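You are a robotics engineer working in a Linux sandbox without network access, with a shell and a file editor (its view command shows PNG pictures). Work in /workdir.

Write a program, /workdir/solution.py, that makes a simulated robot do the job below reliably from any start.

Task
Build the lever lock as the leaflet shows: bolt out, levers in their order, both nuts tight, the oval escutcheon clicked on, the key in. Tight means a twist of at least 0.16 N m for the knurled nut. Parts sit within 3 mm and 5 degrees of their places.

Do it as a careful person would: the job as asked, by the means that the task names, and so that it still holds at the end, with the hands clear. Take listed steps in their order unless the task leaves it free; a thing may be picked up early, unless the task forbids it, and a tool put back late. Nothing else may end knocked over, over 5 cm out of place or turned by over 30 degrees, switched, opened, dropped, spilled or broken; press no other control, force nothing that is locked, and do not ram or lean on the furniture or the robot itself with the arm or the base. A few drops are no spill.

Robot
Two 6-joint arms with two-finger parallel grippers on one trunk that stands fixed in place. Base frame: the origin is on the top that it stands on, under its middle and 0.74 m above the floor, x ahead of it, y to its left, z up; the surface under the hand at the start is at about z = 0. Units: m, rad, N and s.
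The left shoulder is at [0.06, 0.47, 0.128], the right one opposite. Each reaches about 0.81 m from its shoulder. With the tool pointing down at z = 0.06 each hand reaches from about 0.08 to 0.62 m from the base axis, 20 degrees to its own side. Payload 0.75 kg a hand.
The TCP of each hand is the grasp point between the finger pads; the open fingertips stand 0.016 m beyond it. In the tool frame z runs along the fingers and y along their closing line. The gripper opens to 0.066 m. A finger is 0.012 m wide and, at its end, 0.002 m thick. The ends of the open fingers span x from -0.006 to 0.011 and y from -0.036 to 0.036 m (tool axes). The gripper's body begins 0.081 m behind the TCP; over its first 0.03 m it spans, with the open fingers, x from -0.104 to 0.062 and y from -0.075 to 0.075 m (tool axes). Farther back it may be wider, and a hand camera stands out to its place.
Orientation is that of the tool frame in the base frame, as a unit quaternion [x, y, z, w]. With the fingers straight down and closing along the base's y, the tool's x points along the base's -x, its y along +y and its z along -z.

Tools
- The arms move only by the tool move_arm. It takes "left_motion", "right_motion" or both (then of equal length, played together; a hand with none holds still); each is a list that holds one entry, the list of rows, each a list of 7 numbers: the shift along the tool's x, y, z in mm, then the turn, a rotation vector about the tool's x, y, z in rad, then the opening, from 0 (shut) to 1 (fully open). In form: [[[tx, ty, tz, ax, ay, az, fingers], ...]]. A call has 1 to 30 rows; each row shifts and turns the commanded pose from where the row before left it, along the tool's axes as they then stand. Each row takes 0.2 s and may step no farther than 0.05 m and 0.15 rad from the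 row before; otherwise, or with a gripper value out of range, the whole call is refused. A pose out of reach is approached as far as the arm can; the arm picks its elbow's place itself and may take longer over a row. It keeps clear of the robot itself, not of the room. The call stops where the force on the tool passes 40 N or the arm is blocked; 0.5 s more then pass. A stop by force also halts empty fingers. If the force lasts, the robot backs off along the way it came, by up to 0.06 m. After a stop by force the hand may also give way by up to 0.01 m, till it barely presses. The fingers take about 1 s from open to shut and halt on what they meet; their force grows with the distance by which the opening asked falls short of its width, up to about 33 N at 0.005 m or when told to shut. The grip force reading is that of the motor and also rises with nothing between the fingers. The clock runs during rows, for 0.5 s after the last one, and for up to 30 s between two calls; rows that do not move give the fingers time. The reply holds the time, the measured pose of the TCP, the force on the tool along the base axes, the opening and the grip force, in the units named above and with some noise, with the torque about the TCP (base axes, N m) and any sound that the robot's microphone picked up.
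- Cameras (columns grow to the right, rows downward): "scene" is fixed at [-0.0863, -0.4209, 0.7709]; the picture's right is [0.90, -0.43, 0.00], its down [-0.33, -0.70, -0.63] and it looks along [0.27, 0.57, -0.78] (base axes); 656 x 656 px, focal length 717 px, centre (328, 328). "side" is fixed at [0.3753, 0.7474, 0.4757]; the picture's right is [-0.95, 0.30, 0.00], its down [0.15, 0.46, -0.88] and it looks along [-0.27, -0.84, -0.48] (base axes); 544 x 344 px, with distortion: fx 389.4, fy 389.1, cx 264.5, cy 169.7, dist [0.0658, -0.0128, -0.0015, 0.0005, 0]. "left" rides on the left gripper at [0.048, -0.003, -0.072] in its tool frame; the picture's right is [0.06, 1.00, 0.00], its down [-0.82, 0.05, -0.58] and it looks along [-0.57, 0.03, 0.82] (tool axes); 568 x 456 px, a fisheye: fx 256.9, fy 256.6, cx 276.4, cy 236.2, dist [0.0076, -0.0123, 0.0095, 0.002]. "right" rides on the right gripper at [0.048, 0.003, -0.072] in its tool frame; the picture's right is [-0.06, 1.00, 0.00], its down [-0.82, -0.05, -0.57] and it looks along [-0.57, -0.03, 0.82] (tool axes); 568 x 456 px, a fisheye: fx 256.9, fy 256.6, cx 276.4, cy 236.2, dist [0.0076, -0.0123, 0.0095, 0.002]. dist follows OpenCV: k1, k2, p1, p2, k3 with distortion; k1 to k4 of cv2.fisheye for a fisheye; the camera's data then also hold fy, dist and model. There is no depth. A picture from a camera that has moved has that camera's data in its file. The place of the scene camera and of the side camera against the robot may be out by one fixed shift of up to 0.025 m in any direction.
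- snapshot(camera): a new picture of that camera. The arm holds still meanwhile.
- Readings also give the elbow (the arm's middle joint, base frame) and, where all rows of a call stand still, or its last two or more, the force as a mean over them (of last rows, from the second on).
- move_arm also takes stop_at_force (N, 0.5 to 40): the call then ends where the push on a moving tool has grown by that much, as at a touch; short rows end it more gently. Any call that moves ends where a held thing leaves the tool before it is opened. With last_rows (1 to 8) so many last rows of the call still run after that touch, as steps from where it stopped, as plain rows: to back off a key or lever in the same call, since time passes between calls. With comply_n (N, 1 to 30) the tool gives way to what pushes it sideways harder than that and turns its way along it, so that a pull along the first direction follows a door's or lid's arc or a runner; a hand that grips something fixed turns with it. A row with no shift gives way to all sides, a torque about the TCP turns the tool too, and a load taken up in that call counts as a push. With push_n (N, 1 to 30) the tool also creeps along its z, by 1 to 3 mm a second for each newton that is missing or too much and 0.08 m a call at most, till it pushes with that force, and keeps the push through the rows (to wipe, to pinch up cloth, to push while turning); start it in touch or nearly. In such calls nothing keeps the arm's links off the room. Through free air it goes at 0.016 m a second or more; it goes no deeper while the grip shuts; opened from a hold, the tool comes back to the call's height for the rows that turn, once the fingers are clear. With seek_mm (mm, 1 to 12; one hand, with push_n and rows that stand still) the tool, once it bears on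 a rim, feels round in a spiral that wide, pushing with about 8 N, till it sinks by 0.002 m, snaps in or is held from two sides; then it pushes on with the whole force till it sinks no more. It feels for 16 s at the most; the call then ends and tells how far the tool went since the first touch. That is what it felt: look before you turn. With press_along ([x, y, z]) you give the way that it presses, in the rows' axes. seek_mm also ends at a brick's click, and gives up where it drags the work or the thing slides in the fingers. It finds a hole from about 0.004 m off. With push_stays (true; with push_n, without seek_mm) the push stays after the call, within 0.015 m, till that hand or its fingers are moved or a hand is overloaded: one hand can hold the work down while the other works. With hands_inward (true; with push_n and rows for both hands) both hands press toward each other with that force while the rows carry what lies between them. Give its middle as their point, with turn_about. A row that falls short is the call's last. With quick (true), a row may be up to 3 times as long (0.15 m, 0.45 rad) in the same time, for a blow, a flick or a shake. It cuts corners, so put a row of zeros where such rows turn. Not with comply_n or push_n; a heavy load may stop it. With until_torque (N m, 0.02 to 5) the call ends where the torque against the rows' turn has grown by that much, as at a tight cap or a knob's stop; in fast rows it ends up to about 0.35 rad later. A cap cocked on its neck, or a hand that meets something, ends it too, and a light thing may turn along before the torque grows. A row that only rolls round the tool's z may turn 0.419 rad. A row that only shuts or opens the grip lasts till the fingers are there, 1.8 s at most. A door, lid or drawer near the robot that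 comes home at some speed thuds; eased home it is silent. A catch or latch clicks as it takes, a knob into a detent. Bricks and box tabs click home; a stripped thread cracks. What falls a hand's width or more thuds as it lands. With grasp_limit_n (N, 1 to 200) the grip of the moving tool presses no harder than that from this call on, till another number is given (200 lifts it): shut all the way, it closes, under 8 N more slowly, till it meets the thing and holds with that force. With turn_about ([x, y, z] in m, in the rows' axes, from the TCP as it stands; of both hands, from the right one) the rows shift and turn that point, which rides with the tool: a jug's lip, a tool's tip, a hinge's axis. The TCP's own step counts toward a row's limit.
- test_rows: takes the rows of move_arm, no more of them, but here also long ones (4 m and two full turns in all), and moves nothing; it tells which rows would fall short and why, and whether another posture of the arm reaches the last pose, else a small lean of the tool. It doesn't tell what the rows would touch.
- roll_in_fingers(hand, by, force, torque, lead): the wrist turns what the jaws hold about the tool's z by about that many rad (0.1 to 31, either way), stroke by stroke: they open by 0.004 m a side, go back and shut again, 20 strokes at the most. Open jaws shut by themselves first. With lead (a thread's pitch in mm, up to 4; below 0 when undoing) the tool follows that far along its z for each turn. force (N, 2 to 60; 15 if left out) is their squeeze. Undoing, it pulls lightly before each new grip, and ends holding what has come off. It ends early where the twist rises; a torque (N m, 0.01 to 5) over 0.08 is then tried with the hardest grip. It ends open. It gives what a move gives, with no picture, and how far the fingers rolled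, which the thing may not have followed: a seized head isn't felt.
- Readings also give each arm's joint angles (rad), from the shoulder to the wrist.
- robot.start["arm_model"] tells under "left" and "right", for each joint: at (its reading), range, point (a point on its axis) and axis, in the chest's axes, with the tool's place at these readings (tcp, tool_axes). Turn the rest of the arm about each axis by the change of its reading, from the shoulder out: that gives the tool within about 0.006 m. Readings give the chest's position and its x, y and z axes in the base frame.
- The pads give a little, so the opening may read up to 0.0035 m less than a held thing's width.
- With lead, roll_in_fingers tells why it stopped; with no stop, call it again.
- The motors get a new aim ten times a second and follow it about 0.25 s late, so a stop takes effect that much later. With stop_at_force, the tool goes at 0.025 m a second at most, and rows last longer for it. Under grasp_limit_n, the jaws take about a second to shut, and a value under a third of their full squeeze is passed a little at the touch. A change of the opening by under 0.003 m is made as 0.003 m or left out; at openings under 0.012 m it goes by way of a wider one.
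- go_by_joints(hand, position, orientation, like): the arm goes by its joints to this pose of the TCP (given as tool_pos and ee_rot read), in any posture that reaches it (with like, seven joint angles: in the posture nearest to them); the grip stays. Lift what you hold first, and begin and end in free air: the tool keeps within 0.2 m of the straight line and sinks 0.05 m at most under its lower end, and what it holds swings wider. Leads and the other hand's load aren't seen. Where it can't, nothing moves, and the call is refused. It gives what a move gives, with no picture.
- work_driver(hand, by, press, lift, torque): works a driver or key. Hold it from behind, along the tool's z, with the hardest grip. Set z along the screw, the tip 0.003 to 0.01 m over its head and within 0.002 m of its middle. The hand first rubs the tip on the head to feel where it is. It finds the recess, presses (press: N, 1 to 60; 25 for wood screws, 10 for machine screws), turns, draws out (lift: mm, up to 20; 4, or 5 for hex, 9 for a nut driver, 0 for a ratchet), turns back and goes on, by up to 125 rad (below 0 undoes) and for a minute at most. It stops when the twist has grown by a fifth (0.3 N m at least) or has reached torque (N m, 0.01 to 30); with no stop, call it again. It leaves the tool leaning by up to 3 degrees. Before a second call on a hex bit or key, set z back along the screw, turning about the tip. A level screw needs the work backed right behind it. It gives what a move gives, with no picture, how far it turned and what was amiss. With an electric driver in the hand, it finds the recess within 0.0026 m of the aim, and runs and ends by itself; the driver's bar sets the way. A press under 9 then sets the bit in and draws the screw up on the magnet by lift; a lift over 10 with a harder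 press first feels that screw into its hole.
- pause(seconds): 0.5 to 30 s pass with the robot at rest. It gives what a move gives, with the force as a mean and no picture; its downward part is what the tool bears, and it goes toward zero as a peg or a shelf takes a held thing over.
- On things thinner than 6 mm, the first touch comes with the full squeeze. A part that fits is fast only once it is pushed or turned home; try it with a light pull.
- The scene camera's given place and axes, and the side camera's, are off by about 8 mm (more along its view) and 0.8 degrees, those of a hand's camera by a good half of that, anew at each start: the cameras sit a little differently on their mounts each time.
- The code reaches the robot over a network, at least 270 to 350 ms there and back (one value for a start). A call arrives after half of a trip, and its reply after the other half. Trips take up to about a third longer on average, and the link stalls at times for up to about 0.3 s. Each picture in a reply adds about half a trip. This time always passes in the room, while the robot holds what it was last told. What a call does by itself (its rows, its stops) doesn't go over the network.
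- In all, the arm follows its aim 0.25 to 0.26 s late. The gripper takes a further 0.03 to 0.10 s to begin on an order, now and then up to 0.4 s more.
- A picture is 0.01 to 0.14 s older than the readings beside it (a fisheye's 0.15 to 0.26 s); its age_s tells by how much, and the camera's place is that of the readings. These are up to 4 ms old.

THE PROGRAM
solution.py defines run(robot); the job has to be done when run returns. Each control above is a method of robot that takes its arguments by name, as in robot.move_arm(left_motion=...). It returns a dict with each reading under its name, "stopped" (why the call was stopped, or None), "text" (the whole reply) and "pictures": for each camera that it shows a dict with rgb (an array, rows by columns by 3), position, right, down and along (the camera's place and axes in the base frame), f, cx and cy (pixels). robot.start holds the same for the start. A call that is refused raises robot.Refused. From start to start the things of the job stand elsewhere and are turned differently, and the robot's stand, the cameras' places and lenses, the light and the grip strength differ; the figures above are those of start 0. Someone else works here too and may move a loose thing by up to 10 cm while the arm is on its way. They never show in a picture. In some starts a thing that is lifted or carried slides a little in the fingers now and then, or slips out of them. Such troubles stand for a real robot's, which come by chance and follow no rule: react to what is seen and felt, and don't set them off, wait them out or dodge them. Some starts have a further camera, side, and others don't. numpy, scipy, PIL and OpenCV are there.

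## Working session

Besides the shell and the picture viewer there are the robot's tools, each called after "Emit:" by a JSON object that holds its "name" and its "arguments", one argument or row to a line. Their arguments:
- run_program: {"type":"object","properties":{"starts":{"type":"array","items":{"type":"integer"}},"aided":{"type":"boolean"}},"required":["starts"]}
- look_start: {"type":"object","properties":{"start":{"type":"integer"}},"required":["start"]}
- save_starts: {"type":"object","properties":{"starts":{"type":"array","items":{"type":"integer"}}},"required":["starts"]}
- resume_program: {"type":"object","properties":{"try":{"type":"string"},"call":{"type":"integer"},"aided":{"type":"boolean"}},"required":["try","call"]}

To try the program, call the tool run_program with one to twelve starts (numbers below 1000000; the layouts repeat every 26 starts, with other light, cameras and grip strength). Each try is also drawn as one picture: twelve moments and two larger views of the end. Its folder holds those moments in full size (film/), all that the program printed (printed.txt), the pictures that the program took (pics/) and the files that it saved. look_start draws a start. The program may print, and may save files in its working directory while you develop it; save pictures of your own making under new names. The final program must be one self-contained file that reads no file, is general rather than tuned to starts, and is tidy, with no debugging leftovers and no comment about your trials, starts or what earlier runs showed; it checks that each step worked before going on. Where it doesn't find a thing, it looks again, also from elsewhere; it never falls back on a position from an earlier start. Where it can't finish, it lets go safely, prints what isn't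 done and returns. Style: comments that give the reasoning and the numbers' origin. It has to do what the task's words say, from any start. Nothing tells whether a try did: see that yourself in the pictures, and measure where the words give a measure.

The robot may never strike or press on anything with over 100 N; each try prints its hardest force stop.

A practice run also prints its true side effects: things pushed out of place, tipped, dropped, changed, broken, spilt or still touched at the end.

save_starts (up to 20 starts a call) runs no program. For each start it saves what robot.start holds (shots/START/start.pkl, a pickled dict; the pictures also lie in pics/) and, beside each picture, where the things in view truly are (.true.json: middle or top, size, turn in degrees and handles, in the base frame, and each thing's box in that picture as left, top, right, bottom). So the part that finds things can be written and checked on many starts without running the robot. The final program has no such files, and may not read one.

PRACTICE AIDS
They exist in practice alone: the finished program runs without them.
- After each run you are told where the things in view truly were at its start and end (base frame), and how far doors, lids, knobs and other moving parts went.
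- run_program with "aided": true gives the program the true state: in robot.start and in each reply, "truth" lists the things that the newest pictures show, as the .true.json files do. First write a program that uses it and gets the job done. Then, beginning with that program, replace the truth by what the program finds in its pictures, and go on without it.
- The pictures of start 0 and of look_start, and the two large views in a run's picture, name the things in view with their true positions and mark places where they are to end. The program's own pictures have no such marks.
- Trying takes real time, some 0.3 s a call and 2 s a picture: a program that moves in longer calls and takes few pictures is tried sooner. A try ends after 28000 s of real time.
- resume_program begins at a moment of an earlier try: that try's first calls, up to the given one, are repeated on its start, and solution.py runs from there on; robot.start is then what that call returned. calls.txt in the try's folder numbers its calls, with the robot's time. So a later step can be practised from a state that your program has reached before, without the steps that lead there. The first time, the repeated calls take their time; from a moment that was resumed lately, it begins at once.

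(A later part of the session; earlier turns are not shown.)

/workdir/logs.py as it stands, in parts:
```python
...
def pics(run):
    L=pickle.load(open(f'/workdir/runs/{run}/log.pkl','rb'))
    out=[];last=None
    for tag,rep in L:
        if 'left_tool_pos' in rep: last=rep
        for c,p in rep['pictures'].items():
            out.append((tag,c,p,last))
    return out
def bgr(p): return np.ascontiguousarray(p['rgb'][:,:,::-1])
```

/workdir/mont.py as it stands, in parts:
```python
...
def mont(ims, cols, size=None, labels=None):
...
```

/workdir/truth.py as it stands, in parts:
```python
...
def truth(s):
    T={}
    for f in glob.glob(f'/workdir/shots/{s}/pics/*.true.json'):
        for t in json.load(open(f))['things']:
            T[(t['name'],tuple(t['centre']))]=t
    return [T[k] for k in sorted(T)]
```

```bash
cd /workdir; cat src/a_geometry.py src/b_view.py
```

```text
import cv2
import numpy as np
from scipy.spatial.transform import Rotation

# --------------------------------------------------------------------------------------
# Poses: 4 x 4 matrices in millimetres; angles are given in degrees.
# --------------------------------------------------------------------------------------

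X, Y, Z = np.eye(3)


def pose(place=(0, 0, 0), axes=None):
    T = np.eye(4)
    T[:3, 3] = place
    if axes is not None:
        T[:3, :3] = axes
    return T


def shift(x=0.0, y=0.0, z=0.0):
    return pose((x, y, z))


def turn(axis, degrees):
    return pose(axes=Rotation.from_rotvec(np.radians(degrees) * unit(axis)).as_matrix())


def inverse(T):
    return pose(-T[:3, :3].T @ T[:3, 3], T[:3, :3].T)


def carry(T, points):
    return np.asarray(points, float) @ T[:3, :3].T + T[:3, 3]


def unit(v):
    v = np.asarray(v, float)
    return v / np.maximum(np.linalg.norm(v, axis=-1, keepdims=True), 1e-12)


def as_pose(step):
    """The pose for six numbers: a shift in mm and a rotation vector in degrees."""
    return pose(step[:3], Rotation.from_rotvec(np.radians(step[3:])).as_matrix())


def as_step(T):
    return np.r_[T[:3, 3], np.degrees(Rotation.from_matrix(T[:3, :3]).as_rotvec())]


def gap(A, B):
    """How far two poses are apart: (mm, degrees)."""
    step = as_step(inverse(A) @ B)
    return np.linalg.norm(step[:3]), np.linalg.norm(step[3:])


def yaw_of(T):
    return np.degrees(np.arctan2(T[1, 0] - T[0, 1], T[0, 0] + T[1, 1]))


def tilt_of(T):
    return np.degrees(np.arccos(np.clip(T[2, 2], -1, 1)))


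def wrap(degrees):
    return (degrees + 180) % 360 - 180


# --------------------------------------------------------------------------------------
# Shapes: every thing is a few prisms, seen by the cameras as sample points on their edges.
# --------------------------------------------------------------------------------------

def box(x0, x1, y0, y1):
    return np.array([(x0, y0), (x1, y0), (x1, y1), (x0, y1)], float)


def oval(x, y, rx, ry=None, corners=24):
    a = np.arange(corners) * 2 * np.pi / corners
    return np.c_[x + rx * np.cos(a), y + (ry or rx) * np.sin(a)]


def rounded_box(x0, x1, y0, y1, radius):
    centres = [(x1 - radius, y1 - radius), (x0 + radius, y1 - radius),
               (x0 + radius, y0 + radius), (x1 - radius, y0 + radius)]
    return np.vstack([oval(x, y, radius, corners=16)[np.arange(4 * i, 4 * i + 5) % 16]
                      for i, (x, y) in enumerate(centres)])


def cross2(a, b):
    return a[..., 0] * b[..., 1] - a[..., 1] * b[..., 0]


class Prism:
    """An outline with holes, raised from z0 to z1 in `frame`. `rims` names the ends whose
    edges show ("t" top, "b" bottom, "s" the sides); `tag` lets a fit pick out or skip it."""

    def __init__(self, outline, z0, z1, holes=(), frame=None, rims="tbs", tag=""):
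        self.rings = []
        for i, ring in enumerate([outline, *holes]):
            ring = np.asarray(ring, float)
            anticlockwise = cross2(ring, np.roll(ring, -1, 0)).sum() > 0
            self.rings.append(ring if anticlockwise == (i == 0) else ring[::-1])
        self.z0, self.z1, self.rims, self.tag = z0, z1, rims, tag
        self.frame = np.eye(4) if frame is None else frame
        self.starts = np.vstack(self.rings)
        self.sides = np.vstack([np.roll(ring, -1, 0) - ring for ring in self.rings])
        self.low, self.high = self.starts.min(0), self.starts.max(0)

    def contains(self, points):
        """Even-odd test of plane points against the outline and its holes."""
        rel = points[:, None] - self.starts
        rise = self.sides[:, 1]
        spans = (rel[..., 1] >= 0) != (rel[..., 1] >= rise)
        return (spans & ((cross2(self.sides, rel) > 0) == (rise > 0))).sum(1) % 2 == 1

    def hides(self, points, eye):
        """Which lines of sight from `points` to `eye` run through this prism."""
        back = inverse(self.frame)
        points, eye = carry(back, points), carry(back, eye)
        way = eye - points
        way[np.abs(way) < 1e-9] = 1e-9
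        t0 = (np.r_[self.low, self.z0] - points) / way
        t1 = (np.r_[self.high, self.z1] - points) / way
        enter = np.maximum(np.minimum(t0, t1).max(1), 0)
        leave = np.minimum(np.maximum(t0, t1).min(1), 1)
        hidden = enter < leave
        near = np.flatnonzero(hidden)
        if len(near):
            a = (points[near] + way[near] * enter[near, None])[:, :2]
            d = (way[near] * (leave - enter)[near, None])[:, :2]
            rel = self.starts - a[:, None]
            det = cross2(d[:, None], self.sides)
            det[np.abs(det) < 1e-12] = 1e-12
            s, t = cross2(rel, self.sides) / det, cross2(rel, d[:, None]) / det
            crossed = ((s > 0) & (s < 1) & (t >= 0) & (t <= 1)).any(1)
            hidden[near] = crossed | self.contains(a + d / 2)
        return hidden

    def edges(self):
        """Its edges as (start, end, normal of one face, normal of the other, smooth)."""
        for ring in self.rings:
            way = unit(np.roll(ring, -1, 0) - ring)
            normals = np.c_[way[:, 1], -way[:, 0], np.zeros(len(ring))]
            for i, a in enumerate(ring):
                b = ring[(i + 1) % len(ring)]
                if "t" in self.rims:
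                    yield np.r_[a, self.z1], np.r_[b, self.z1], Z, normals[i], False
                if "b" in self.rims:
                    yield np.r_[a, self.z0], np.r_[b, self.z0], -Z, normals[i], False
                if "s" in self.rims and self.z1 - self.z0 > 3.5:
                    smooth = normals[i] @ normals[i - 1] > 0.85
                    yield np.r_[a, self.z0], np.r_[a, self.z1], normals[i - 1], normals[i], smooth


class Shape:
    """Prisms and painted lines (start, end, normal of their face), sampled `spacing` mm apart."""

    def __init__(self, prisms, lines=(), spacing=2.0, counts=None):
        self.prisms = prisms
        edges = [(carry(p.frame, a), carry(p.frame, b), p.frame[:3, :3] @ n, p.frame[:3, :3] @ m,
                  smooth, p.tag) for p in prisms for a, b, n, m, smooth in p.edges()]
        edges += [(np.array(a, float), np.array(b, float), n, n, False, "line") for a, b, n in lines]
        a, b, n, m, smooth, tags = (np.array(column) for column in zip(*edges))
        length = np.linalg.norm(b - a, axis=1)
        self.counts = np.maximum(np.round(length / spacing), 1).astype(int) if counts is None else counts
        self.edge = np.repeat(np.arange(len(a)), self.counts)
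        part = np.concatenate([(np.arange(k) + 0.5) / k for k in self.counts])
        self.points = a[self.edge] + (b - a)[self.edge] * part[:, None]
        self.tangents = unit(b - a)[self.edge]
        self.normals = n[self.edge], m[self.edge]
        self.smooth, self.tags = smooth[self.edge], tags[self.edge]
        self.weights = np.minimum(length / self.counts / spacing, 1)[self.edge]
        self.low, self.high = self.points.min(0), self.points.max(0)
        self.middle = (self.low + self.high) / 2

    def hides(self, points, eye):
        hidden = np.zeros(len(points), bool)
        for prism in self.prisms:
            hidden |= prism.hides(points, eye)
        return hidden

    def seen_from(self, eye):
        """Which samples show from `eye`; a round side shows only where it is the outline."""
        sight = unit(eye - self.points)
        one, other = ((sight * n).sum(1) > 0 for n in self.normals)
        seen = np.where(self.smooth, one != other, one | other)
        lifted = self.points + 0.3 * sight + 0.1 * unit(self.normals[0] + self.normals[1])
        seen[seen] = ~self.hides(lifted[seen], eye)
        return seen


# --------------------------------------------------------------------------------------
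# Pictures, and fitting a shape's edges to them
# --------------------------------------------------------------------------------------

class View:
    """One picture with its lens and the camera's pose (right, down, along)."""

    def __init__(self, picture):
        self.rgb = picture["rgb"].astype(np.float32)
        axes = np.column_stack([picture["right"], picture["down"], picture["along"]])
        self.pose = pose(1000 * np.asarray(picture["position"]), Rotation.from_matrix(axes).as_matrix())
        self.focal = np.array([picture["f"], picture.get("fy", picture["f"])])
        self.centre = np.array([picture["cx"], picture["cy"]])
        self.fisheye = picture.get("model") == "fisheye"
        self.dist = np.asarray(picture.get("dist", np.zeros(5)), float)
        self.smoothed = cv2.GaussianBlur(self.rgb, (0, 0), 0.6)
        self.maps = {}
        self.free = np.ones(self.rgb.shape[:2], np.uint8)      # 0 where nothing can be seen
        if self.fisheye:
            self.free[:] = 0                                    # the lens fills a circle only
            cv2.circle(self.free, tuple(int(c) for c in self.centre), 272, 1, -1)
        self.free[:3] = self.free[-3:] = self.free[:, :3] = self.free[:, -3:] = 0

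    @property
    def eye(self):
        return self.pose[:3, 3]

    def bend(self, angle):
        return angle * np.polyval(np.r_[self.dist[3::-1], 1], angle ** 2)

    def project(self, points):
        P = (np.asarray(points, float) - self.eye) @ self.pose[:3, :3]
        if self.fisheye:
            r = np.maximum(np.hypot(P[..., 0], P[..., 1]), 1e-9)
            flat = P[..., :2] * (self.bend(np.minimum(np.arctan2(r, P[..., 2]), 1.6)) / r)[..., None]
        else:
            flat = P[..., :2] / np.maximum(P[..., 2:], 1e-3)
            r2 = np.minimum((flat ** 2).sum(-1, keepdims=True), 2)
            flat = flat * (1 + self.dist[0] * r2 + self.dist[1] * r2 ** 2)
        return flat * self.focal + self.centre

    def rays(self, pixels):
        flat = (np.asarray(pixels, float) - self.centre) / self.focal
        r = np.maximum(np.linalg.norm(flat, axis=-1, keepdims=True), 1e-9)
        if self.fisheye:
            table = np.linspace(0, 1.6, 400)
            angle = np.interp(r, self.bend(table), table)
        else:
            table = np.linspace(0, 1.4, 400)
            angle = np.arctan(np.interp(r, table * (1 + self.dist[0] * table ** 2 + self.dist[1] * table ** 4), table))
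        return np.concatenate([flat / r * np.sin(angle), np.cos(angle)], -1) @ self.pose[:3, :3].T

    def on_level(self, pixels, z):
        rays = self.rays(pixels)
        return self.eye + rays * (z - self.eye[2]) / np.minimum(rays[..., 2:], -1e-3)

    def sample(self, image, pixels, how=cv2.INTER_LINEAR):
        grid = np.asarray(pixels, np.float32)
        flat = grid.reshape(len(grid), -1, 2)
        return cv2.remap(image, flat, None, how).reshape(grid.shape[:-1] + image.shape[2:])

    def is_free(self, pixels):
        return self.sample(self.free, pixels, cv2.INTER_NEAREST) > 0

    def edge_maps(self, spread):
        """Edge strength (0 to 1) in eight directions, each widened by `spread` pixels."""
        if spread not in self.maps:
            level = self.smoothed.mean(2) + 40
            gx, gy = (cv2.Sobel(self.smoothed, cv2.CV_32F, i, 1 - i, scale=1 / 8) / level[..., None]
                      for i in (1, 0))
            xx, xy, yy = (gx * gx).mean(2), (gx * gy).mean(2), (gy * gy).mean(2)
            strength = np.sqrt(np.hypot(xx - yy, 2 * xy))
            strength = strength ** 2 / (strength ** 2 + 0.035 ** 2) * self.free
            angle = np.arctan2(2 * xy, xx - yy)
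            disc = cv2.getStructuringElement(cv2.MORPH_ELLIPSE, (2 * spread + 1,) * 2)
            maps = []
            for k in range(8):
                along = strength * np.maximum(np.cos(angle - k * np.pi / 4), 0) ** 2
                maps.append(cv2.GaussianBlur(cv2.dilate(along.astype(np.float32), disc), (0, 0), 0.4 + spread / 2))
            self.maps[spread] = np.array(maps)
        return self.maps[spread]

    def outline(self, shape, T, others=(), skip=()):
        """The shape's visible samples: their indices, pixels, normals in the picture and weights."""
        seen = shape.seen_from(carry(inverse(T), self.eye)) & ~np.isin(shape.tags, skip)
        index = np.flatnonzero(seen)
        points = carry(T, shape.points[index])
        pixels = self.project(points)
        keep = self.is_free(pixels) if len(index) else np.zeros(0, bool)
        lifted = points + 0.5 * unit(self.eye - points)
        for other, place in others:
            back = inverse(place)
            keep[keep] = ~other.hides(carry(back, lifted[keep]), carry(back, self.eye))
        index, points, pixels = index[keep], points[keep], pixels[keep]
        tangents = shape.tangents[index] @ T[:3, :3].T
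        along = unit(self.project(points + 0.2 * tangents) - pixels)
        broadside = np.linalg.norm(np.cross(tangents, unit(self.eye - points)), axis=1)
        return index, pixels, along[:, ::-1] * (1, -1), shape.weights[index] * broadside

    def trace(self, pixels, normals, reach):
        """Looks `reach` pixels to both sides of each pixel for the likeliest edge. Gives its
        offset, its strength (0 to 1) and which way it turns brighter."""
        steps = np.arange(-reach - 1.5, reach + 1.6, 0.5)
        along = normals[:, ::-1] * (1, -1)
        line = pixels[:, None] + normals[:, None] * steps[:, None]
        profile = sum(self.sample(self.smoothed, line + k * along[:, None]) for k in (-1, 0, 1)) / 3
        slope = profile[:, 2:] - profile[:, :-2]
        steep = np.sqrt((slope ** 2).mean(2))
        strength = steep / (profile[:, 1:-1].mean(2) + 40)
        strength = strength ** 2 / (strength ** 2 + 0.03 ** 2) * self.is_free(line[:, 1:-1])
        peak = (steep[:, 1:-1] >= steep[:, :-2]) & (steep[:, 1:-1] > steep[:, 2:])
        merit = peak * strength[:, 1:-1] * steep[:, 1:-1] ** 0.3 * np.exp(-(steps[2:-2] / (reach + 0.5)) ** 2)
        rows, best = np.arange(len(pixels)), merit.argmax(1) + 1
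        left, mid, right = (steep[rows, best + k] for k in (-1, 0, 1))
        offset = steps[best + 1] + 0.25 * np.clip((right - left) / np.maximum(2 * mid - left - right, 1e-6), -1, 1)
        found = strength[rows, best] * (merit.max(1) > 0)
        return offset, found, slope[rows, best].mean(1) / np.maximum(mid, 1e-6)


class Fit:
    """A fitted pose, how much of the shape's visible edges was found there (0 to 1), how many
    samples that rests on, and the uncertainty of each of its six numbers."""

    def __init__(self, T, support=0.0, count=0.0, sigma=None):
        self.pose, self.support, self.count, self.sigma = T, support, count, sigma


def fit(shape, start, views, reaches=(4, 3, 2, 1.5), prior=None, slack=(20, 20, 20, 20, 20, 20),
        others=(), skip=()):
    """Moves the shape till its edges lie on those in the pictures. `slack` is how far (mm, degrees,
    in the shape's own axes) the pose is expected to differ from `prior`. A seventh unknown takes
    up glare, which makes bright faces look a fraction of a pixel wider all round."""
    T, glare, sigma = start, 0.0, np.array(slack, float)
    prior = start if prior is None else prior
    pull = np.diag(1 / np.r_[slack, 0.4] ** 2)
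    support = count = 0.0
    for reach in reaches:
        traces = []
        for view in views:
            index, pixels, normals, weights = view.outline(shape, T, others, skip)
            if len(index):
                offset, found, sign = view.trace(pixels, normals, reach)
                aims = (pixels * normals).sum(1) + offset
                traces.append((view, shape.points[index], normals, aims, weights, found, sign))
        if not traces:
            return Fit(T, sigma=sigma)
        for _ in range(3):
            H, g = pull.copy(), -pull @ np.r_[as_step(inverse(prior) @ T), glare]
            support = count = 0.0
            for view, points, normals, aims, weights, found, sign in traces:
                at = view.project(carry(T, points))
                across = np.stack([((view.project(carry(T, points + 0.05 * axis)) - at) * normals).sum(1)
                                   for axis in (X, Y, Z)], 1) / 0.05
                J = np.c_[across, np.radians(np.cross(points, across)), -sign]
                miss = aims - (at * normals).sum(1) + glare * sign
                # Neighbouring samples err together, so each counts as if it were off by a pixel.
                w = weights * found / (1 + (miss / (0.3 * reach + 0.1)) ** 2) ** 2
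                H += J.T @ (J * w[:, None])
                g += J.T @ (w * miss)
                support += (weights * found * np.exp(-(miss / 1.2) ** 2)).sum()
                count += weights.sum()
            step = np.linalg.solve(H, g)
            T, glare = T @ as_pose(step[:6]), glare + step[6]
        sigma = np.sqrt(np.diag(np.linalg.inv(H)))[:6]
    return Fit(T, support / max(count, 1e-6), count, sigma)


def sweep(view, shape, poses, radius, spread=2, others=(), skip=(), keep=4):
    """Slides the shape, at each of the poses, up to `radius` pixels over the picture. Gives the
    best (score, pose); a slide is taken as a swing of the pose about the camera."""
    maps = view.edge_maps(spread)
    height, width = maps.shape[1:]
    steps = np.arange(-(radius // spread) * spread, radius + 1, spread)
    slides = np.stack(np.meshgrid(steps, steps), -1).reshape(-1, 2)
    results = []
    for T in poses:
        index, pixels, normals, weights = view.outline(shape, T, others, skip)
        if len(index) < 8:
            continue
        some = slice(None, None, len(index) // 200 + 1)
        way = np.round(np.arctan2(normals[some, 1], normals[some, 0]) * 8 / np.pi).astype(int) % 8
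        at = np.round(pixels[some]).astype(int) + slides[:, None]
        scores = maps[way, np.clip(at[..., 1], 0, height - 1), np.clip(at[..., 0], 0, width - 1)]
        scores = scores @ weights[some] / weights[some].sum()
        middle = pixels.mean(0)
        a, b = view.rays(np.array([middle, middle + slides[scores.argmax()]]))
        swing = pose(axes=Rotation.from_rotvec(np.cross(a, b)).as_matrix())
        results.append((scores.max(), pose(view.eye) @ swing @ pose(-view.eye) @ T))
    return sorted(results, key=lambda result: -result[0])[:keep]
```

```bash
cd /workdir; cat src/c_chain.py dev.py src/ex_base.py src/ex3.py m_case.py m_parts.py truth.py mont.py logs.py
```

```text
# --------------------------------------------------------------------------------------
# Kinematics
# --------------------------------------------------------------------------------------

MOVING = [0, 1, 3, 4, 5, 6]         # the third of the seven joints in the readings is a dummy
DOWN = turn(Y, 180)                 # fingers straight down, closing along y, camera towards -x


class Chain:
    """An arm's six joints as arm_model gives them; joint angles are in radians."""

    def __init__(self, start, hand):
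        model = start["arm_model"][hand]
        chest = pose(1000 * np.array(start["chest position"]))
        self.zero = np.array(model["at"])[MOVING]
        self.limits = np.array(model["range"])[MOVING]
        self.points = carry(chest, 1000 * np.array(model["point"])[MOVING])
        self.axes = unit(np.array(model["axis"])[MOVING])
        axes = Rotation.from_matrix(np.array(model["tool_axes"]).T).as_matrix()
        self.tool = chest @ pose(1000 * np.array(model["tcp"]), axes)
        self.skews = np.cross(self.axes[:, None], np.eye(3)).transpose(0, 2, 1)

    def spread(self, q):
        """The tool's pose, and a point on each joint's axis and that axis, at the angles q."""
        angle = (q - self.zero)[:, None, None]
        turns = np.eye(3) + np.sin(angle) * self.skews + (1 - np.cos(angle)) * self.skews @ self.skews
        R, p = np.eye(3), np.zeros(3)
        points, axes = np.empty((6, 3)), np.empty((6, 3))
        for i in range(6):
            points[i], axes[i] = R @ self.points[i] + p, R @ self.axes[i]
            R = R @ turns[i]
            p = points[i] - R @ self.points[i]
        return pose(p, R) @ self.tool, points, axes

    def forward(self, q):
        return self.spread(q)[0]

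    def jacobian(self, q):
        """The tool's pose, and its shift (mm) and turn (rad) in base axes per radian of each joint."""
        T, points, axes = self.spread(q)
        return T, np.vstack([np.cross(axes, T[:3, 3] - points).T, axes.T])

    def solve(self, target, q):
        """The joint angles near q that reach the target, or None."""
        scale = np.r_[1, 1, 1, 200, 200, 200]
        for _ in range(30):
            T, J = self.jacobian(q)
            miss = scale * np.r_[target[:3, 3] - T[:3, 3],
                                 Rotation.from_matrix(target[:3, :3] @ T[:3, :3].T).as_rotvec()]
            if np.abs(miss).max() < 0.005:
                return q
            J = J * scale[:, None]
            step = np.linalg.solve(J.T @ J + np.eye(6), J.T @ miss)
            q = q + step * min(1, 0.6 / np.abs(step).max())
        return None

import pickle,glob,sys,os
_src=sorted(glob.glob('/workdir/src/[a-z]_*.py'))
for _f in _src: exec(compile(open(_f).read(),_f,'exec'))
from mont import mont
from logs import pics,bgr
np.set_printoptions(precision=2, suppress=True, linewidth=170)
def rect(v,T,x0,x1,y0,y1,sc=8,grid=10):
    """top view of plane z=0 of frame T; picture up = +x, left = +y"""
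    xs=np.arange(x1,x0,-1/sc); ys=np.arange(y1,y0,-1/sc)
    P=np.stack([*np.meshgrid(xs,ys,indexing='ij'),np.zeros((len(xs),len(ys)))],-1)
    im=v.sample(v.rgb,v.project(carry(T,P)),cv2.INTER_CUBIC)
    im=np.ascontiguousarray(np.clip(im,0,255).astype(np.uint8)[:,:,::-1])
    if grid:
        o=im.copy()
        for x in np.arange(np.ceil(x0/grid)*grid,x1,grid):
            r=int(round((x1-x)*sc)); cv2.line(o,(0,r),(im.shape[1],r),(0,0,255),1); cv2.putText(im,str(int(x)),(0,r-2),0,0.45,(255,255,0),1)
        for y in np.arange(np.ceil(y0/grid)*grid,y1,grid):
            c=int(round((y1-y)*sc)); cv2.line(o,(c,0),(c,im.shape[0]),(0,0,255),1); cv2.putText(im,str(int(y)),(c+2,12),0,0.45,(255,255,0),1)
        im=cv2.addWeighted(im,0.7,o,0.3,0)
    return im
def overlay(v,items,sc=3,crop=None,rot=True,pad=15):
    im=cv2.resize(np.clip(v.rgb,0,255).astype(np.uint8)[:,:,::-1],None,fx=sc,fy=sc,interpolation=cv2.INTER_CUBIC)
    allp=[]
    cols=[(0,0,255),(255,0,255),(0,255,0),(255,255,0),(0,255,255)]
    for k,(sh,T) in enumerate(items):
        s=sh.seen_from(carry(inverse(T),v.eye))
        uv=v.project(carry(T,sh.points[s]))
        if k==0: allp=uv
        for u in uv: cv2.circle(im,tuple(int(round(c*4)) for c in np.clip((u+0.5)*sc-0.5,-1e4,1e4)),4,cols[k%5],-1,cv2.LINE_AA,2)
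    if crop is True:
        lo=np.maximum(allp.min(0)-pad,0);hi=allp.max(0)+pad; crop=(lo[0],lo[1],hi[0],hi[1])
    if crop is not None:
        x0,y0,x1,y1=[int(c*sc) for c in crop]; im=im[y0:y1,x0:x1]
    return cv2.rotate(im,cv2.ROTATE_180) if rot else im
def zoom(v,crop,sc=4,grid=20):
    x0,y0,x1,y1=crop
    im=cv2.resize(np.clip(v.rgb[y0:y1,x0:x1],0,255).astype(np.uint8)[:,:,::-1],None,fx=sc,fy=sc,interpolation=cv2.INTER_CUBIC)
    for x in range(-(-x0//grid)*grid,x1,grid):
        c=int((x-x0+0.5)*sc); cv2.putText(im,str(x),(c+2,12),0,0.45,(255,255,0),1)
        for y in range(-(-y0//grid)*grid,y1,grid):
            r=int((y-y0+0.5)*sc); cv2.drawMarker(im,(c,r),(0,0,255),cv2.MARKER_CROSS,7)
    for y in range(-(-y0//grid)*grid,y1,grid):
        cv2.putText(im,str(y),(0,int((y-y0+0.5)*sc)-2),0,0.45,(255,255,0),1)
    return im
def dark_mask(v,th=62):
    """crude finger mask for offline work"""
    g=cv2.GaussianBlur(v.rgb,(0,0),1.0)
    m=((g.max(2)<th)&((g[...,1]-g[...,0])<4)).astype(np.uint8)
    m=cv2.morphologyEx(m,cv2.MORPH_OPEN,np.ones((5,5),np.uint8))
    n,l=cv2.connectedComponents(m)
    keep=set(l[:,0])|set(l[:,-1])|set(l[-1]); keep.discard(0)
    return np.isin(l,list(keep))
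def common_mask(V,th=0.85):
    med=np.percentile(np.array([v.rgb.max(2) for v in V]),75,axis=0)
    m=(med<75).astype(np.uint8)
    m=cv2.dilate(m,np.ones((7,7),np.uint8))
    for v in V: v.free[m>0]=0
def bundle(make,params,free,obs,rounds=(2,1.5,1.5),fixpose=False,verbose=True,psig=3.0,slack=None,skip=()):
    """make(params,counts)->Shape ; obs: list of [view,T,others]; refines params[free] and each T"""
    p0=dict(params); params=dict(params); glare=np.zeros(len(obs)); T0=[o[1].copy() for o in obs]
    for reach in rounds:
        S=make(params,None)
        dS=[]
        for k in free:
            q=dict(params); q[k]+=0.02; dS.append((make(q,S.counts).points-S.points)/0.02)
        dS=np.array(dS).reshape(len(free),len(S.points),3)
        tr=[]
        for v,T,oth in obs:
            idx,px,n,w=v.outline(S,T,oth,skip); off,f,sg=v.trace(px,n,reach)
            tr.append((idx,n,(px*n).sum(1)+off,w*f,sg))
        dp=np.zeros(len(free)); N=len(free)+7*len(obs)
        for it in range(5):
            H=np.zeros((N,N)); g=np.zeros(N); rms=[]
            pts=S.points+np.tensordot(dp,dS,1)
            for j,(o,(idx,n,aim,w,sg)) in enumerate(zip(obs,tr)):
                v,T,_=o; P=pts[idx]; at=v.project(carry(T,P))
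                ac=np.stack([((v.project(carry(T,P+0.05*a))-at)*n).sum(1) for a in (X,Y,Z)],1)/0.05
                J=np.c_[(dS[:,idx]*ac).sum(2).T,ac,np.radians(np.cross(P,ac)),-sg]
                r=aim-(at*n).sum(1)+glare[j]*sg
                ww=w/(1+(r/(0.3*reach+0.1))**2)**2
                ii=np.r_[np.arange(len(free)),len(free)+7*j+np.arange(7)]
                H[np.ix_(ii,ii)]+=J.T@(J*ww[:,None]); g[ii]+=J.T@(ww*r)
                sl=np.r_[[1e-3]*6 if fixpose else (slack if slack is not None else [50]*6),0.4]
                jj=ii[-7:]; H[jj,jj]+=1/sl**2; g[jj]-=np.r_[as_step(inverse(T0[j])@T),glare[j]]/sl**2
                rms.append(np.sqrt((ww*r*r).sum()/max(ww.sum(),1e-6)))
            for i,k in enumerate(free):
                H[i,i]+=1/psig**2; g[i]-=(params[k]+dp[i]-p0[k])/psig**2
            st=np.linalg.solve(H,g); dp+=st[:len(free)]
            for j,o in enumerate(obs):
                s=st[len(free)+7*j:][:7]; o[1]=o[1]@as_pose(s[:6]); glare[j]+=s[6]
        for i,k in enumerate(free): params[k]+=dp[i]
    sg=np.sqrt(np.diag(np.linalg.inv(H)))
    if verbose:
        print(' '.join(f"{k}={params[k]:.2f}({sg[i]:.2f})" for i,k in enumerate(free)))
        print('rms',np.array(rms),'glare',glare)
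    return params
def tool(rep,h='left'): return pose(1000*np.array(rep[h+'_tool_pos']),Rotation.from_quat(rep[h+'_ee_rot']).as_matrix())
def joints(rep,h='left'): return np.array(rep[h+'_joint angles'])[MOVING]
def startof(s): return pickle.load(open(f'/workdir/shots/{s}/start.pkl','rb'))
import numpy as np, cv2, pickle, time
from scipy.spatial.transform import Rotation as Rot
np.set_printoptions(precision=4, suppress=True, linewidth=150)
DOWN = np.diag([-1., 1., -1.])
def rz(a): return Rot.from_rotvec([0,0,a]).as_matrix()
def ry(a): return Rot.from_rotvec([0,a,0]).as_matrix()
def rx(a): return Rot.from_rotvec([a,0,0]).as_matrix()
D=np.radians
class Ex:
    def __init__(s, robot):
        s.r=robot; s.last=robot.start; s.log=[]; s.open={'left':1.,'right':1.}
    def pose(s,h):
        return np.array(s.last[h+'_tool_pos']), Rot.from_quat(s.last[h+'_ee_rot']).as_matrix()
    def rec(s,rep,tag=''):
        if 'left_tool_pos' in rep: s.last=rep
        s.log.append((tag,rep)); return rep
    def rows(s,h,p1,R1,step=0.04,rstep=0.14,g=None):
        p0,R0=s.pose(h)
        rv=Rot.from_matrix(R0.T@R1).as_rotvec()
        n=int(max(1,np.ceil(np.linalg.norm(p1-p0)/step),np.ceil(np.linalg.norm(rv)/rstep)))
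        rows=[];R=R0
        for i in range(n):
            rows.append([*(R.T@(p1-p0)/n*1000),*(rv/n),s.open[h]])
            R=R@Rot.from_rotvec(rv/n).as_matrix()
        return [[float(v) for v in r] for r in rows]
    def go(s,h,p,R,tag='',**k):
        rows=s.rows(h,np.array(p,float),R)
        for i in range(0,len(rows),30):
            rep=s.rec(s.r.move_arm(**{h+'_motion':[rows[i:i+30]]},**k),tag)
        q,Q=s.pose(h)
        if rep['stopped']: print(tag,h,rep['stopped'])
        return rep
    def snap(s,c,tag=''):
        return s.rec(s.r.snapshot(camera=c),tag)
    def save(s,n='log.pkl'):
        pickle.dump(s.log,open(n,'wb'))
CAM=np.array([0.048,0.,-0.072])
def truthof(st,name):
    return [t for t in st['truth'] if t['name']==name]
def view(e,h,P,yaw,pitch,dist,tag,lookang=35):
    """tool pitched by `pitch` (35 = camera straight down), P seen `lookang` deg off the tool's z at dist"""
    R=rz(D(yaw))@ry(D(pitch))@DOWN
    d=R@np.array([-np.sin(D(lookang)),0,np.cos(D(lookang))])
    p=np.array(P)-d*dist-R@CAM
    e.go(h,p,R,tag)
    q,Q=e.pose(h)
    if np.linalg.norm(q-p)>0.004: e.go(h,p,R,tag)
    e.snap(h,tag)
def step(e,h,d,tag='',rv=(0,0,0),extra=0):
    p,R=e.pose(h)
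    row=[*(R.T@np.array(d,float)),*(R.T@np.radians(rv)),e.open[h]]
    return e.rec(e.r.move_arm(**{h+'_motion':[[[float(v) for v in row]]+[[0,0,0,0,0,0,e.open[h]]]*extra]}),tag)
def grip(e,h,g,tag='grip'):
    e.open[h]=g
    return step(e,h,(0,0,0),tag,extra=2)
def run(robot):
    e=Ex(robot); st=robot.start
    L='left'
    e.go('right',[0.25,-0.25,0.15],DOWN)
    e.go(L,[0.23,0.145,0.2],DOWN)
    R=rz(D(90))@DOWN
    for i in range(2): e.go(L,[0.233,0.09,0.085],R)
    e.snap(L,'s')
    for ax in range(3):
        for sg in (1,-1):
            for i in range(10):
                d=np.zeros(3); d[ax]=0.5*sg
                step(e,L,d,f'step{ax}{sg}')
                if i in (4,9): e.snap(L,'s')
    # fingers against the leaflet / table
    e.go(L,[0.23,0.1,0.2],R)
    for h,y in ((L,0.1),('right',-0.25)):
        e.go(h,[0.33,y,0.25],DOWN)
        e.go(h,[0.33,y,0.25],ry(D(-25))@DOWN)
        for g in (1,0.75,0.5,0.3,0.12,0):
            grip(e,h,g); e.snap(h,'fing')
        grip(e,h,0.5)
    # look at each other
    e.go(L,[0.25,0.06,0.17],DOWN)
    for i in range(2): e.go('right',[0.25,-0.04,0.13],rz(D(90))@ry(D(-55))@DOWN)
    for yaw in (0,45,90,-45,-90,-180):
        if yaw==-180: e.go(L,[0.25,0.06,0.17],rz(D(-135))@DOWN)
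        if yaw==-45: e.go(L,[0.25,0.06,0.17],DOWN)
        for i in range(2): e.go(L,[0.25,0.06,0.17],rz(D(yaw))@DOWN)
        e.snap('right','other')
    e.save()
from dev import *
import types
def case(q,counts=None):
    q=types.SimpleNamespace(**q)
    a,b,w=q.a,q.b,q.w
    wall=[(q.g1,b),(a-1.5,b),(a,b-1.5),(a,-b+1.5),(a-1.5,-b),(-a+1.5,-b),(-a,-b+1.5),(-a,b-1.5),(-a+1.5,b),(q.g0,b),(q.g0,b-w),(-a+w,b-w),(-a+w,-b+w),(a-w,-b+w),(a-w,b-w),(q.g1,b-w)]
    pr=[Prism(wall,q.fl,q.h),Prism(rounded_box(-a,a,-b,b,2),0,q.fl,rims=''),
        Prism(oval(q.kx,q.ky,q.kr),q.fl,q.kh,[oval(q.kx,q.ky,q.ki)],rims='t',tag='bush')]
    for x,y in ((q.s1x,q.s1y),(q.s2x,q.s2y)):
        pr+=[Prism(oval(x,y,q.pr),q.fl,q.ph,rims='ts'),Prism(oval(x,y,q.sr),q.ph,q.sh,rims='ts')]
    pr+=[Prism(oval(q.vx,q.vy,q.vr),q.fl,q.vh,rims='s'),Prism(oval(q.vx,q.vy,q.vr2),q.vh,q.vh2,rims='t')]
    for x,y in ((q.w1x,q.w1y),(q.w2x,q.w2y)):
        pr+=[Prism(oval(x,y,q.wr),q.fl,q.wh,rims='s'),Prism(oval(x,y,q.wr2),q.wh,q.wh2,rims='t')]
    t=q.ct
    pr+=[Prism([(a-w,q.c1),(q.cx,q.c1),(q.cx,q.c1-q.cl),(q.cx-t,q.c1-q.cl),(q.cx-t,q.c1+t),(a-w,q.c1+t)],q.fl,q.ch),
         Prism([(a-w,q.c0),(q.cx,q.c0),(q.cx,q.c0+q.cl),(q.cx-t,q.c0+q.cl),(q.cx-t,q.c0-t),(a-w,q.c0-t)],q.fl,q.ch),
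         Prism(box(q.cx-t,q.cx,q.c0+q.cl,q.c1-q.cl),q.fl,q.ch2,rims='tb')]
    return Shape(pr,lines=[((q.g0,b,q.fl),(q.g1,b,q.fl),Z)],counts=counts)
Q=dict(a=50,b=62,w=3,g0=9,g1=38,fl=3,h=24,kx=-15,ky=8,kr=6,ki=3,kh=5,s1x=40,s1y=52,s2x=-38,s2y=-50,pr=4.5,ph=24,sr=2.8,sh=36,
 vx=23,vy=-36,vr=3,vh=27,vr2=2,vh2=30,w1x=-37,w1y=26,w2x=-37,w2y=-10,wr=2,wh=12,wr2=1.2,wh2=14,ct=2,c1=10,c0=-36,cx=39,cl=5,ch=16,ch2=8)
if __name__=='__main__':
    P=pics('005_start2'); V=[View(p[2]) for p in P]; common_mask(V[:21]); common_mask(V[21:])
    C=shift(261,130,12); S=case(Q); obs=[]
    import time
    for v in V[:10]:
        t=time.time()
        c=sweep(v,S,[C@shift(z=dz)@turn(Z,a) for a in (-4,-2,0,2,4) for dz in (-8,0,8)],36,3)
        fs=[fit(S,T,[v],(8,6,4,3,2,1.5)) for s,T in c]
        f=max(fs,key=lambda f:f.support); print(time.time()-t,[round(f.support,2) for f in fs],as_step(inverse(C)@f.pose))
        obs.append([v,f.pose,()])
    Q=bundle(case,Q,['w','g0','g1','fl','h','kx','ky','kr','ki','s1x','s1y','s2x','s2y','vx','vy','w1x','w1y','w2x','w2y','c0','c1','cx','ch'],obs,(4,4,3,3,2))
    Q=bundle(case,Q,[k for k in Q if k not in 'ab'],obs,(3,3,2,2,1.5,1.5))
    pickle.dump((Q,[o[1] for o in obs]),open('case_fit.pkl','wb'))
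    S=case(Q)
    cv2.imwrite('v/a.png',mont([overlay(obs[i][0],[(S,obs[i][1])],3,True) for i in (1,4,6,7)],2))
from dev import *
import types
NS=types.SimpleNamespace
def lever(q,counts=None):
    q=NS(**q)
    out=[(q.bk,q.y1),(q.bk,q.L),(-q.e,q.L),(-q.b,q.y3),(-q.b2,q.y4),(-q.b3,q.y5),(-q.e2,q.y1),(-q.t,q.y6),(-q.t2,q.L-70),(q.t2,q.L-70),(q.t3,q.y6)]
    g,h=q.g,q.gw
    gate=[(q.p1,q.g0),(q.p1,q.g1),(g+h,q.g1),(g+h,q.g2),(q.p1,q.g2),(q.p1,q.g3),(q.p0,q.g3),(q.p0,q.g2),(g-h,q.g2),(g-h,q.g1),(q.p0,q.g1),(q.p0,q.g0)]
    return Shape([Prism(out,0,2,[oval(0,0,q.r),gate])],[((q.bk,q.y5,2),(-q.b3,q.y5,2),Z)],counts=counts,spacing=1.5)
QL=dict(bk=14,y1=20,L=61,e=12,b=19,y3=56,b2=16.3,y4=42,b3=19,y5=28,e2=12,t=9.5,y6=-4,t2=4,t3=10,g=-1.4,gw=1.6,p1=4.3,p0=-4.3,g0=33,g1=38.6,g2=45.2,g3=51,r=3.3)
def bolt(q,counts=None):
    q=NS(**q)
    pl=[(q.pw,q.y0),(q.pw,q.h0),(-q.pw2,q.h0),(-q.pw2,q.n1),(-q.nx,q.n1),(-q.nx,q.n0),(-q.pw2,q.n0),(-q.pw2,q.y0)]
    return Shape([Prism(pl,0,q.t,[box(-q.sw,q.sw,-3.3,q.s1)]),Prism(box(-q.hw,q.hw,q.h0,q.y0+117),0,q.hh),
       Prism(box(q.sx-q.a,q.sx+q.a,q.sy-q.b,q.sy+q.b),q.t,q.sh,rims='s'),Prism(box(q.sx-q.a2,q.sx+q.a2,q.sy-q.a2,q.sy+q.a2),q.sh,26,rims='t')],counts=counts,spacing=1.5)
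QB=dict(pw=12.5,pw2=12.5,y0=-7,h0=70,n1=42,n0=34,nx=7.5,t=2,sw=3.3,s1=13.3,hw=13,hh=16,sx=0,sy=47,a=2,b=2,a2=1.2,sh=24)
def ward(q,counts=None):
    q=NS(**q)
    out=[(q.x0,-23),(q.x0+1,-24),(q.x0+21,-24),(q.x0+22,-23),(q.x0+22,-q.a),(q.b,-q.c),(q.d,-q.e),(q.f,0),(q.d,q.e),(q.b,q.c),(q.x0+22,q.a),(q.x0+22,23),(q.x0+21,24),(q.x0+1,24),(q.x0,23)]
    return Shape([Prism(out,0,q.h,[oval(0,q.s,q.r),oval(0,-q.s,q.r)])],counts=counts,spacing=1.5)
QW=dict(x0=-6,a=13,b=12,c=10,d=8.5,e=4.5,f=8,s=18,r=2.75,h=16)
def cap(q,counts=None):
    q=NS(**q)
    a=np.radians(np.linspace(-140,140,17))
    key=np.vstack([np.c_[q.kx+q.kr*np.cos(a),q.ky+q.kr*np.sin(a)],[(q.kx-q.kr*.83,q.ky+q.kw),(q.k0,q.ky+q.kw),(q.k0,q.ky-q.kw),(q.kx-q.kr*.83,q.ky-q.kw)]])
    return Shape([Prism(rounded_box(-50,50,-62,62,3),0,q.t,[oval(q.s1x,q.s1y,q.r),oval(q.s2x,q.s2y,q.r),oval(q.vx,q.vy,q.vr),box(q.w0,q.w1,q.w2,q.w3)]),
       Prism(oval(q.bx,q.by,q.rx,q.ry,32),q.t,q.h,[key]),Prism(oval(q.bx,q.by,q.rx,q.ry,32),q.h,q.h2,[oval(q.bx,q.by,q.ix,q.iy,32)],rims='t')],counts=counts)
QC=dict(t=2,s1x=41,s1y=49,s2x=-34,s2y=-48,r=2.9,vx=22,vy=-34,vr=3.6,w0=18.7,w1=25.3,w2=-1.8,w3=17.5,bx=-16,by=8,rx=31,ry=19.5,h=13,h2=15,ix=29,iy=17.5,kx=-10,ky=8,kr=3,kw=1.7,k0=-25)
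def comb(q,counts=None):
    q=NS(**q)
    return Shape([Prism(box(-q.a,q.a,-22,22),0,q.h)],counts=counts,spacing=1.5)
def nut(q,counts=None):
    q=NS(**q)
    return Shape([Prism(oval(0,0,q.R),q.h,14,[oval(0,0,q.r,corners=16)]),Prism(oval(0,0,q.c,corners=16),0,q.h,[oval(0,0,q.r,corners=16)])],counts=counts,spacing=1.5)
QN=dict(R=11.8,h=6,r=2.6,c=5.5)
def esc(q,counts=None):
    q=NS(**q)
    hole=rounded_box(q.h0,q.h1,-q.hw,q.hw,2.5)
    return Shape([Prism(oval(0,0,28,q.b,32),0,q.z1),Prism(oval(0,0,q.a2,q.b2,32),q.z1,q.z2,rims='t'),Prism(oval(0,0,q.a3,q.b3,32),q.z2,3,[hole],rims='t')],counts=counts,spacing=1.5)
QE=dict(h0=-10,h1=10,hw=3.5,b=16.5,z1=1.2,z2=2.1,a2=25,b2=13.5,a3=22,b3=10.8)
def place(v,S,T,yaws=(0,),rad=20,slack=(10,10,3,2,2,10)):
    c=sweep(v,S,[T@turn(Z,a) for a in yaws],rad,2)
    fs=[fit(S,T,[v],(4,3,2,1.5),slack=slack) for s,T in c]
    return max(fs,key=lambda f:f.support)
if __name__=='__main__':
    P=pics('005_start2'); V=[View(p[2]) for p in P]; common_mask(V[:21]); common_mask(V[21:])
    E=pickle.load(open('cams5.pkl','rb'))
    for i in (12,13,14,15,16): E[i]=E[11]@inverse(V[11].pose)@V[i].pose
    for i in E: V[i].pose=E[i]
    C=shift(261,130,12); ims=[]
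    for i,n,xy,w in ((10,'red',(69,120),33),(11,'purple',(-6,120),32),(12,'white',(-81,120),27),(13,'green',(-81,225),28),(14,'blue',(-6,225),30),(15,'black',(69,225),35)):
        q=dict(QL,b=w-14,b3=w-14,b2=w-16.7,g={'red':-1.4,'purple':-.5,'white':1.8,'green':1,'blue':.3,'black':-2.4}[n])
        f=place(V[i],lever(q),C@shift(*xy,10),(-3,0,3),30,(10,10,10,1,1,10)); obs=[[V[i],f.pose,()]]
        print(n,round(f.support,2),as_step(inverse(C)@f.pose))
        q=bundle(lever,q,['b','b2','b3','g','y4','y3','y5'] if i>11 else list(q),obs,(2,2,1.5),slack=(10,10,10,.5,.5,10))
        ims.append(overlay(V[i],[(lever(q),obs[0][1])],3,True,pad=6))
    for mk,q,views,T,yaws,fr in ((bolt,QB,(24,25,26,27),shift(92,-180,0),(-3,0,3),None),(ward,QW,(17,18,4,5,0),shift(-86,-58,0)@turn(Z,192),(-3,0,3),None),
         (cap,QC,(21,22,23,33,2,7),shift(-5,-150,0),(0,),None),(nut,QN,(29,30),shift(102,-264,0),(0,),None),(esc,QE,(19,20,0,4),shift(-106,-135,10)@turn(Z,90),(0,),None),
         (comb,dict(a=3.5,h=19),(27,28),shift(153,-167,-8.5)@turn(Z,115)@turn(Y,90)@shift(z=-9.5),(0,),None)):
        obs=[]
        for i in views:
            f=place(V[i],mk(q),C@T,yaws,24,(10,10,10,2,2,10)); print(mk.__name__,i,round(f.support,2),as_step(inverse(C)@f.pose))
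            obs.append([V[i],f.pose,()])
        q=bundle(mk,q,fr or list(q),obs,(3,3,2,2,1.5),slack=(10,10,10,1,1,10))
        for o in obs[:3]: ims.append(overlay(o[0],[(mk(q),o[1])],3 if mk not in (cap,bolt) else 2,True,pad=6))
    cv2.imwrite('v/a.png',mont(ims,4))
import json,pickle,glob
def truth(s):
    T={}
    for f in glob.glob(f'/workdir/shots/{s}/pics/*.true.json'):
        for t in json.load(open(f))['things']:
            T[(t['name'],tuple(t['centre']))]=t
    return [T[k] for k in sorted(T)]
import cv2, numpy as np
def mont(ims, cols, size=None, labels=None):
    out=[]
    for i,im in enumerate(ims):
        if isinstance(im,str): im=cv2.imread(im)
        if size: im=cv2.resize(im,size,interpolation=cv2.INTER_AREA if size[0]<im.shape[1] else cv2.INTER_CUBIC)
        im=im.copy()
        if labels: cv2.putText(im,str(labels[i]),(4,18),0,0.6,(0,255,255),2)
        out.append(im)
    h=max(o.shape[0] for o in out); w=max(o.shape[1] for o in out)
    rows=(len(out)+cols-1)//cols
    M=np.zeros((rows*h,cols*w,3),np.uint8)
    for i,o in enumerate(out):
        M[(i//cols)*h:(i//cols)*h+o.shape[0],(i%cols)*w:(i%cols)*w+o.shape[1]]=o
    return M
import pickle,cv2,numpy as np
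def pics(run):
    L=pickle.load(open(f'/workdir/runs/{run}/log.pkl','rb'))
    out=[];last=None
    for tag,rep in L:
        if 'left_tool_pos' in rep: last=rep
        for c,p in rep['pictures'].items():
            out.append((tag,c,p,last))
    return out
def bgr(p): return np.ascontiguousarray(p['rgb'][:,:,::-1])
```

View /workdir/start0/pics/000_scene.png

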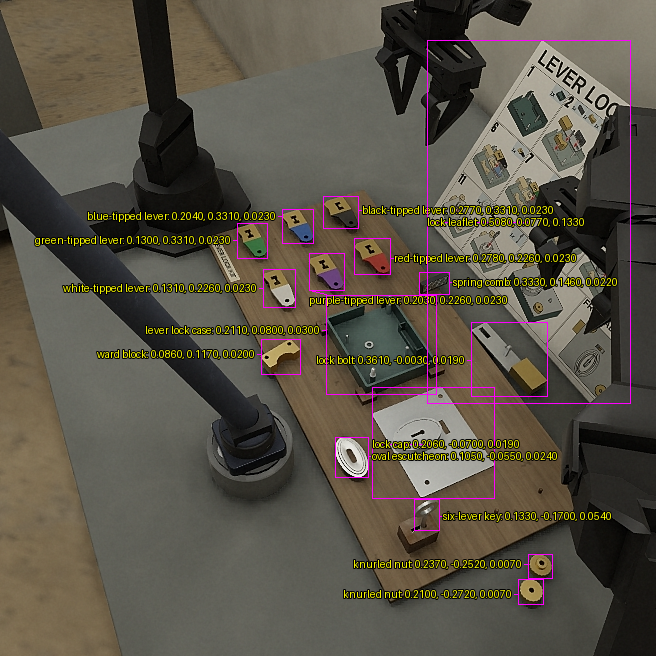

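```bash
cd /workdir; cat > t.py <<'E'
from dev import *
P=pics('006_start13')
print([(i,p[0],p[1]) for i,p in enumerate(P)])
ims=[cv2.rotate(bgr(p[2]),cv2.ROTATE_180) for p in P if p[0]=='fing'][:6]
cv2.imwrite('v/a.png',mont(ims,3))
for t in __import__('truth').truth(0): print(t)
E
python3 t.py
```

```text
[(0, 's', 'left'), (1, 's', 'left'), (2, 's', 'left'), (3, 's', 'left'), (4, 's', 'left'), (5, 's', 'left'), (6, 's', 'left'), (7, 's', 'left'), (8, 's', 'left'), (9, 's', 'left'), (10, 's', 'left'), (11, 's', 'left'), (12, 's', 'left'), (13, 'fing', 'left'), (14, 'fing', 'left'), (15, 'fing', 'left'), (16, 'fing', 'left'), (17, 'fing', 'left'), (18, 'fing', 'left'), (19, 'fing', 'right'), (20, 'fing', 'right'), (21, 'fing', 'right'), (22, 'fing', 'right'), (23, 'fing', 'right'), (24, 'fing', 'right'), (25, 'other', 'right'), (26, 'other', 'right'), (27, 'other', 'right'), (28, 'other', 'right'), (29, 'other', 'right'), (30, 'other', 'right')]
{'name': 'black-tipped lever', 'centre': [0.277, 0.331, 0.023], 'size': [0.07, 0.035, 0.002], 'yaw': -90.0, 'tilt': 0, 'foot_top_z': [0.022, 0.024], 'box': [366, 103, 419, 137]}
{'name': 'blue-tipped lever', 'centre': [0.204, 0.331, 0.023], 'size': [0.07, 0.03, 0.002], 'yaw': -90.0, 'tilt': 0, 'foot_top_z': [0.022, 0.024], 'box': [374, 52, 431, 88]}
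{'name': 'green-tipped lever', 'centre': [0.13, 0.331, 0.023], 'size': [0.07, 0.028, 0.002], 'yaw': -90.0, 'tilt': 0, 'foot_top_z': [0.022, 0.024], 'box': [379, 0, 441, 39]}
{'name': 'knurled nut', 'centre': [0.21, -0.272, 0.007], 'size': [0.024, 0.024, 0.014], 'yaw': 146.0, 'tilt': 0, 'foot_top_z': [0.0, 0.014], 'box': [19, 75, 39, 99]}
{'name': 'knurled nut', 'centre': [0.237, -0.252, 0.007], 'size': [0.024, 0.024, 0.014], 'yaw': 69.0, 'tilt': 180, 'foot_top_z': [0.0, 0.014], 'box': [30, 88, 48, 110]}
{'name': 'lever lock case', 'centre': [0.211, 0.08, 0.03], 'size': [0.124, 0.1, 0.036], 'yaw': -90.0, 'tilt': 0, 'foot_top_z': [0.012, 0.048], 'box': [134, 4, 258, 102]}
{'name': 'lock bolt', 'centre': [0.361, -0.003, 0.019], 'size': [0.117, 0.026, 0.026], 'yaw': 99.0, 'tilt': 6, 'foot_top_z': [0.0, 0.038], 'box': [119, 143, 193, 173]}
{'name': 'lock cap', 'centre': [0.206, -0.07, 0.019], 'size': [0.124, 0.1, 0.015], 'yaw': -90.0, 'tilt': 0, 'foot_top_z': [0.012, 0.027], 'box': [53, 10, 167, 114]}
{'name': 'lock leaflet', 'centre': [0.508, 0.077, 0.133], 'size': [0.42, 0.193, 0.265], 'yaw': -87.0, 'tilt': 0, 'foot_top_z': [0.0, 0.265], 'box': [52, 183, 363, 408]}
{'name': 'oval escutcheon', 'centre': [0.105, -0.055, 0.024], 'size': [0.033, 0.056, 0.003], 'yaw': 0.0, 'tilt': 0, 'foot_top_z': [0.022, 0.025], 'box': [92, -25, 141, 13]}
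{'name': 'purple-tipped lever', 'centre': [0.203, 0.226, 0.023], 'size': [0.07, 0.032, 0.002], 'yaw': -90.0, 'tilt': 0, 'foot_top_z': [0.022, 0.024], 'box': [294, 37, 356, 67]}
{'name': 'red-tipped lever', 'centre': [0.278, 0.226, 0.023], 'size': [0.07, 0.033, 0.002], 'yaw': -90.0, 'tilt': 0, 'foot_top_z': [0.022, 0.024], 'box': [289, 93, 347, 123]}
{'name': 'six-lever key', 'centre': [0.133, -0.17, 0.054], 'size': [0.005, 0.028, 0.084], 'yaw': -90.0, 'tilt': 2, 'foot_top_z': [0.012, 0.097], 'box': [19, 3, 65, 49]}
{'name': 'spring comb', 'centre': [0.333, 0.146, 0.022], 'size': [0.044, 0.007, 0.019], 'yaw': -177.0, 'tilt': 0, 'foot_top_z': [0.012, 0.031], 'box': [247, 124, 256, 160]}
{'name': 'ward block', 'centre': [0.086, 0.117, 0.02], 'size': [0.048, 0.022, 0.016], 'yaw': -167.0, 'tilt': 1, 'foot_top_z': [0.012, 0.028], 'box': [220, -57, 257, -17]}
{'name': 'white-tipped lever', 'centre': [0.131, 0.226, 0.023], 'size': [0.07, 0.027, 0.002], 'yaw': -90.0, 'tilt': 0, 'foot_top_z': [0.022, 0.024], 'box': [299, -14, 363, 14]}
```

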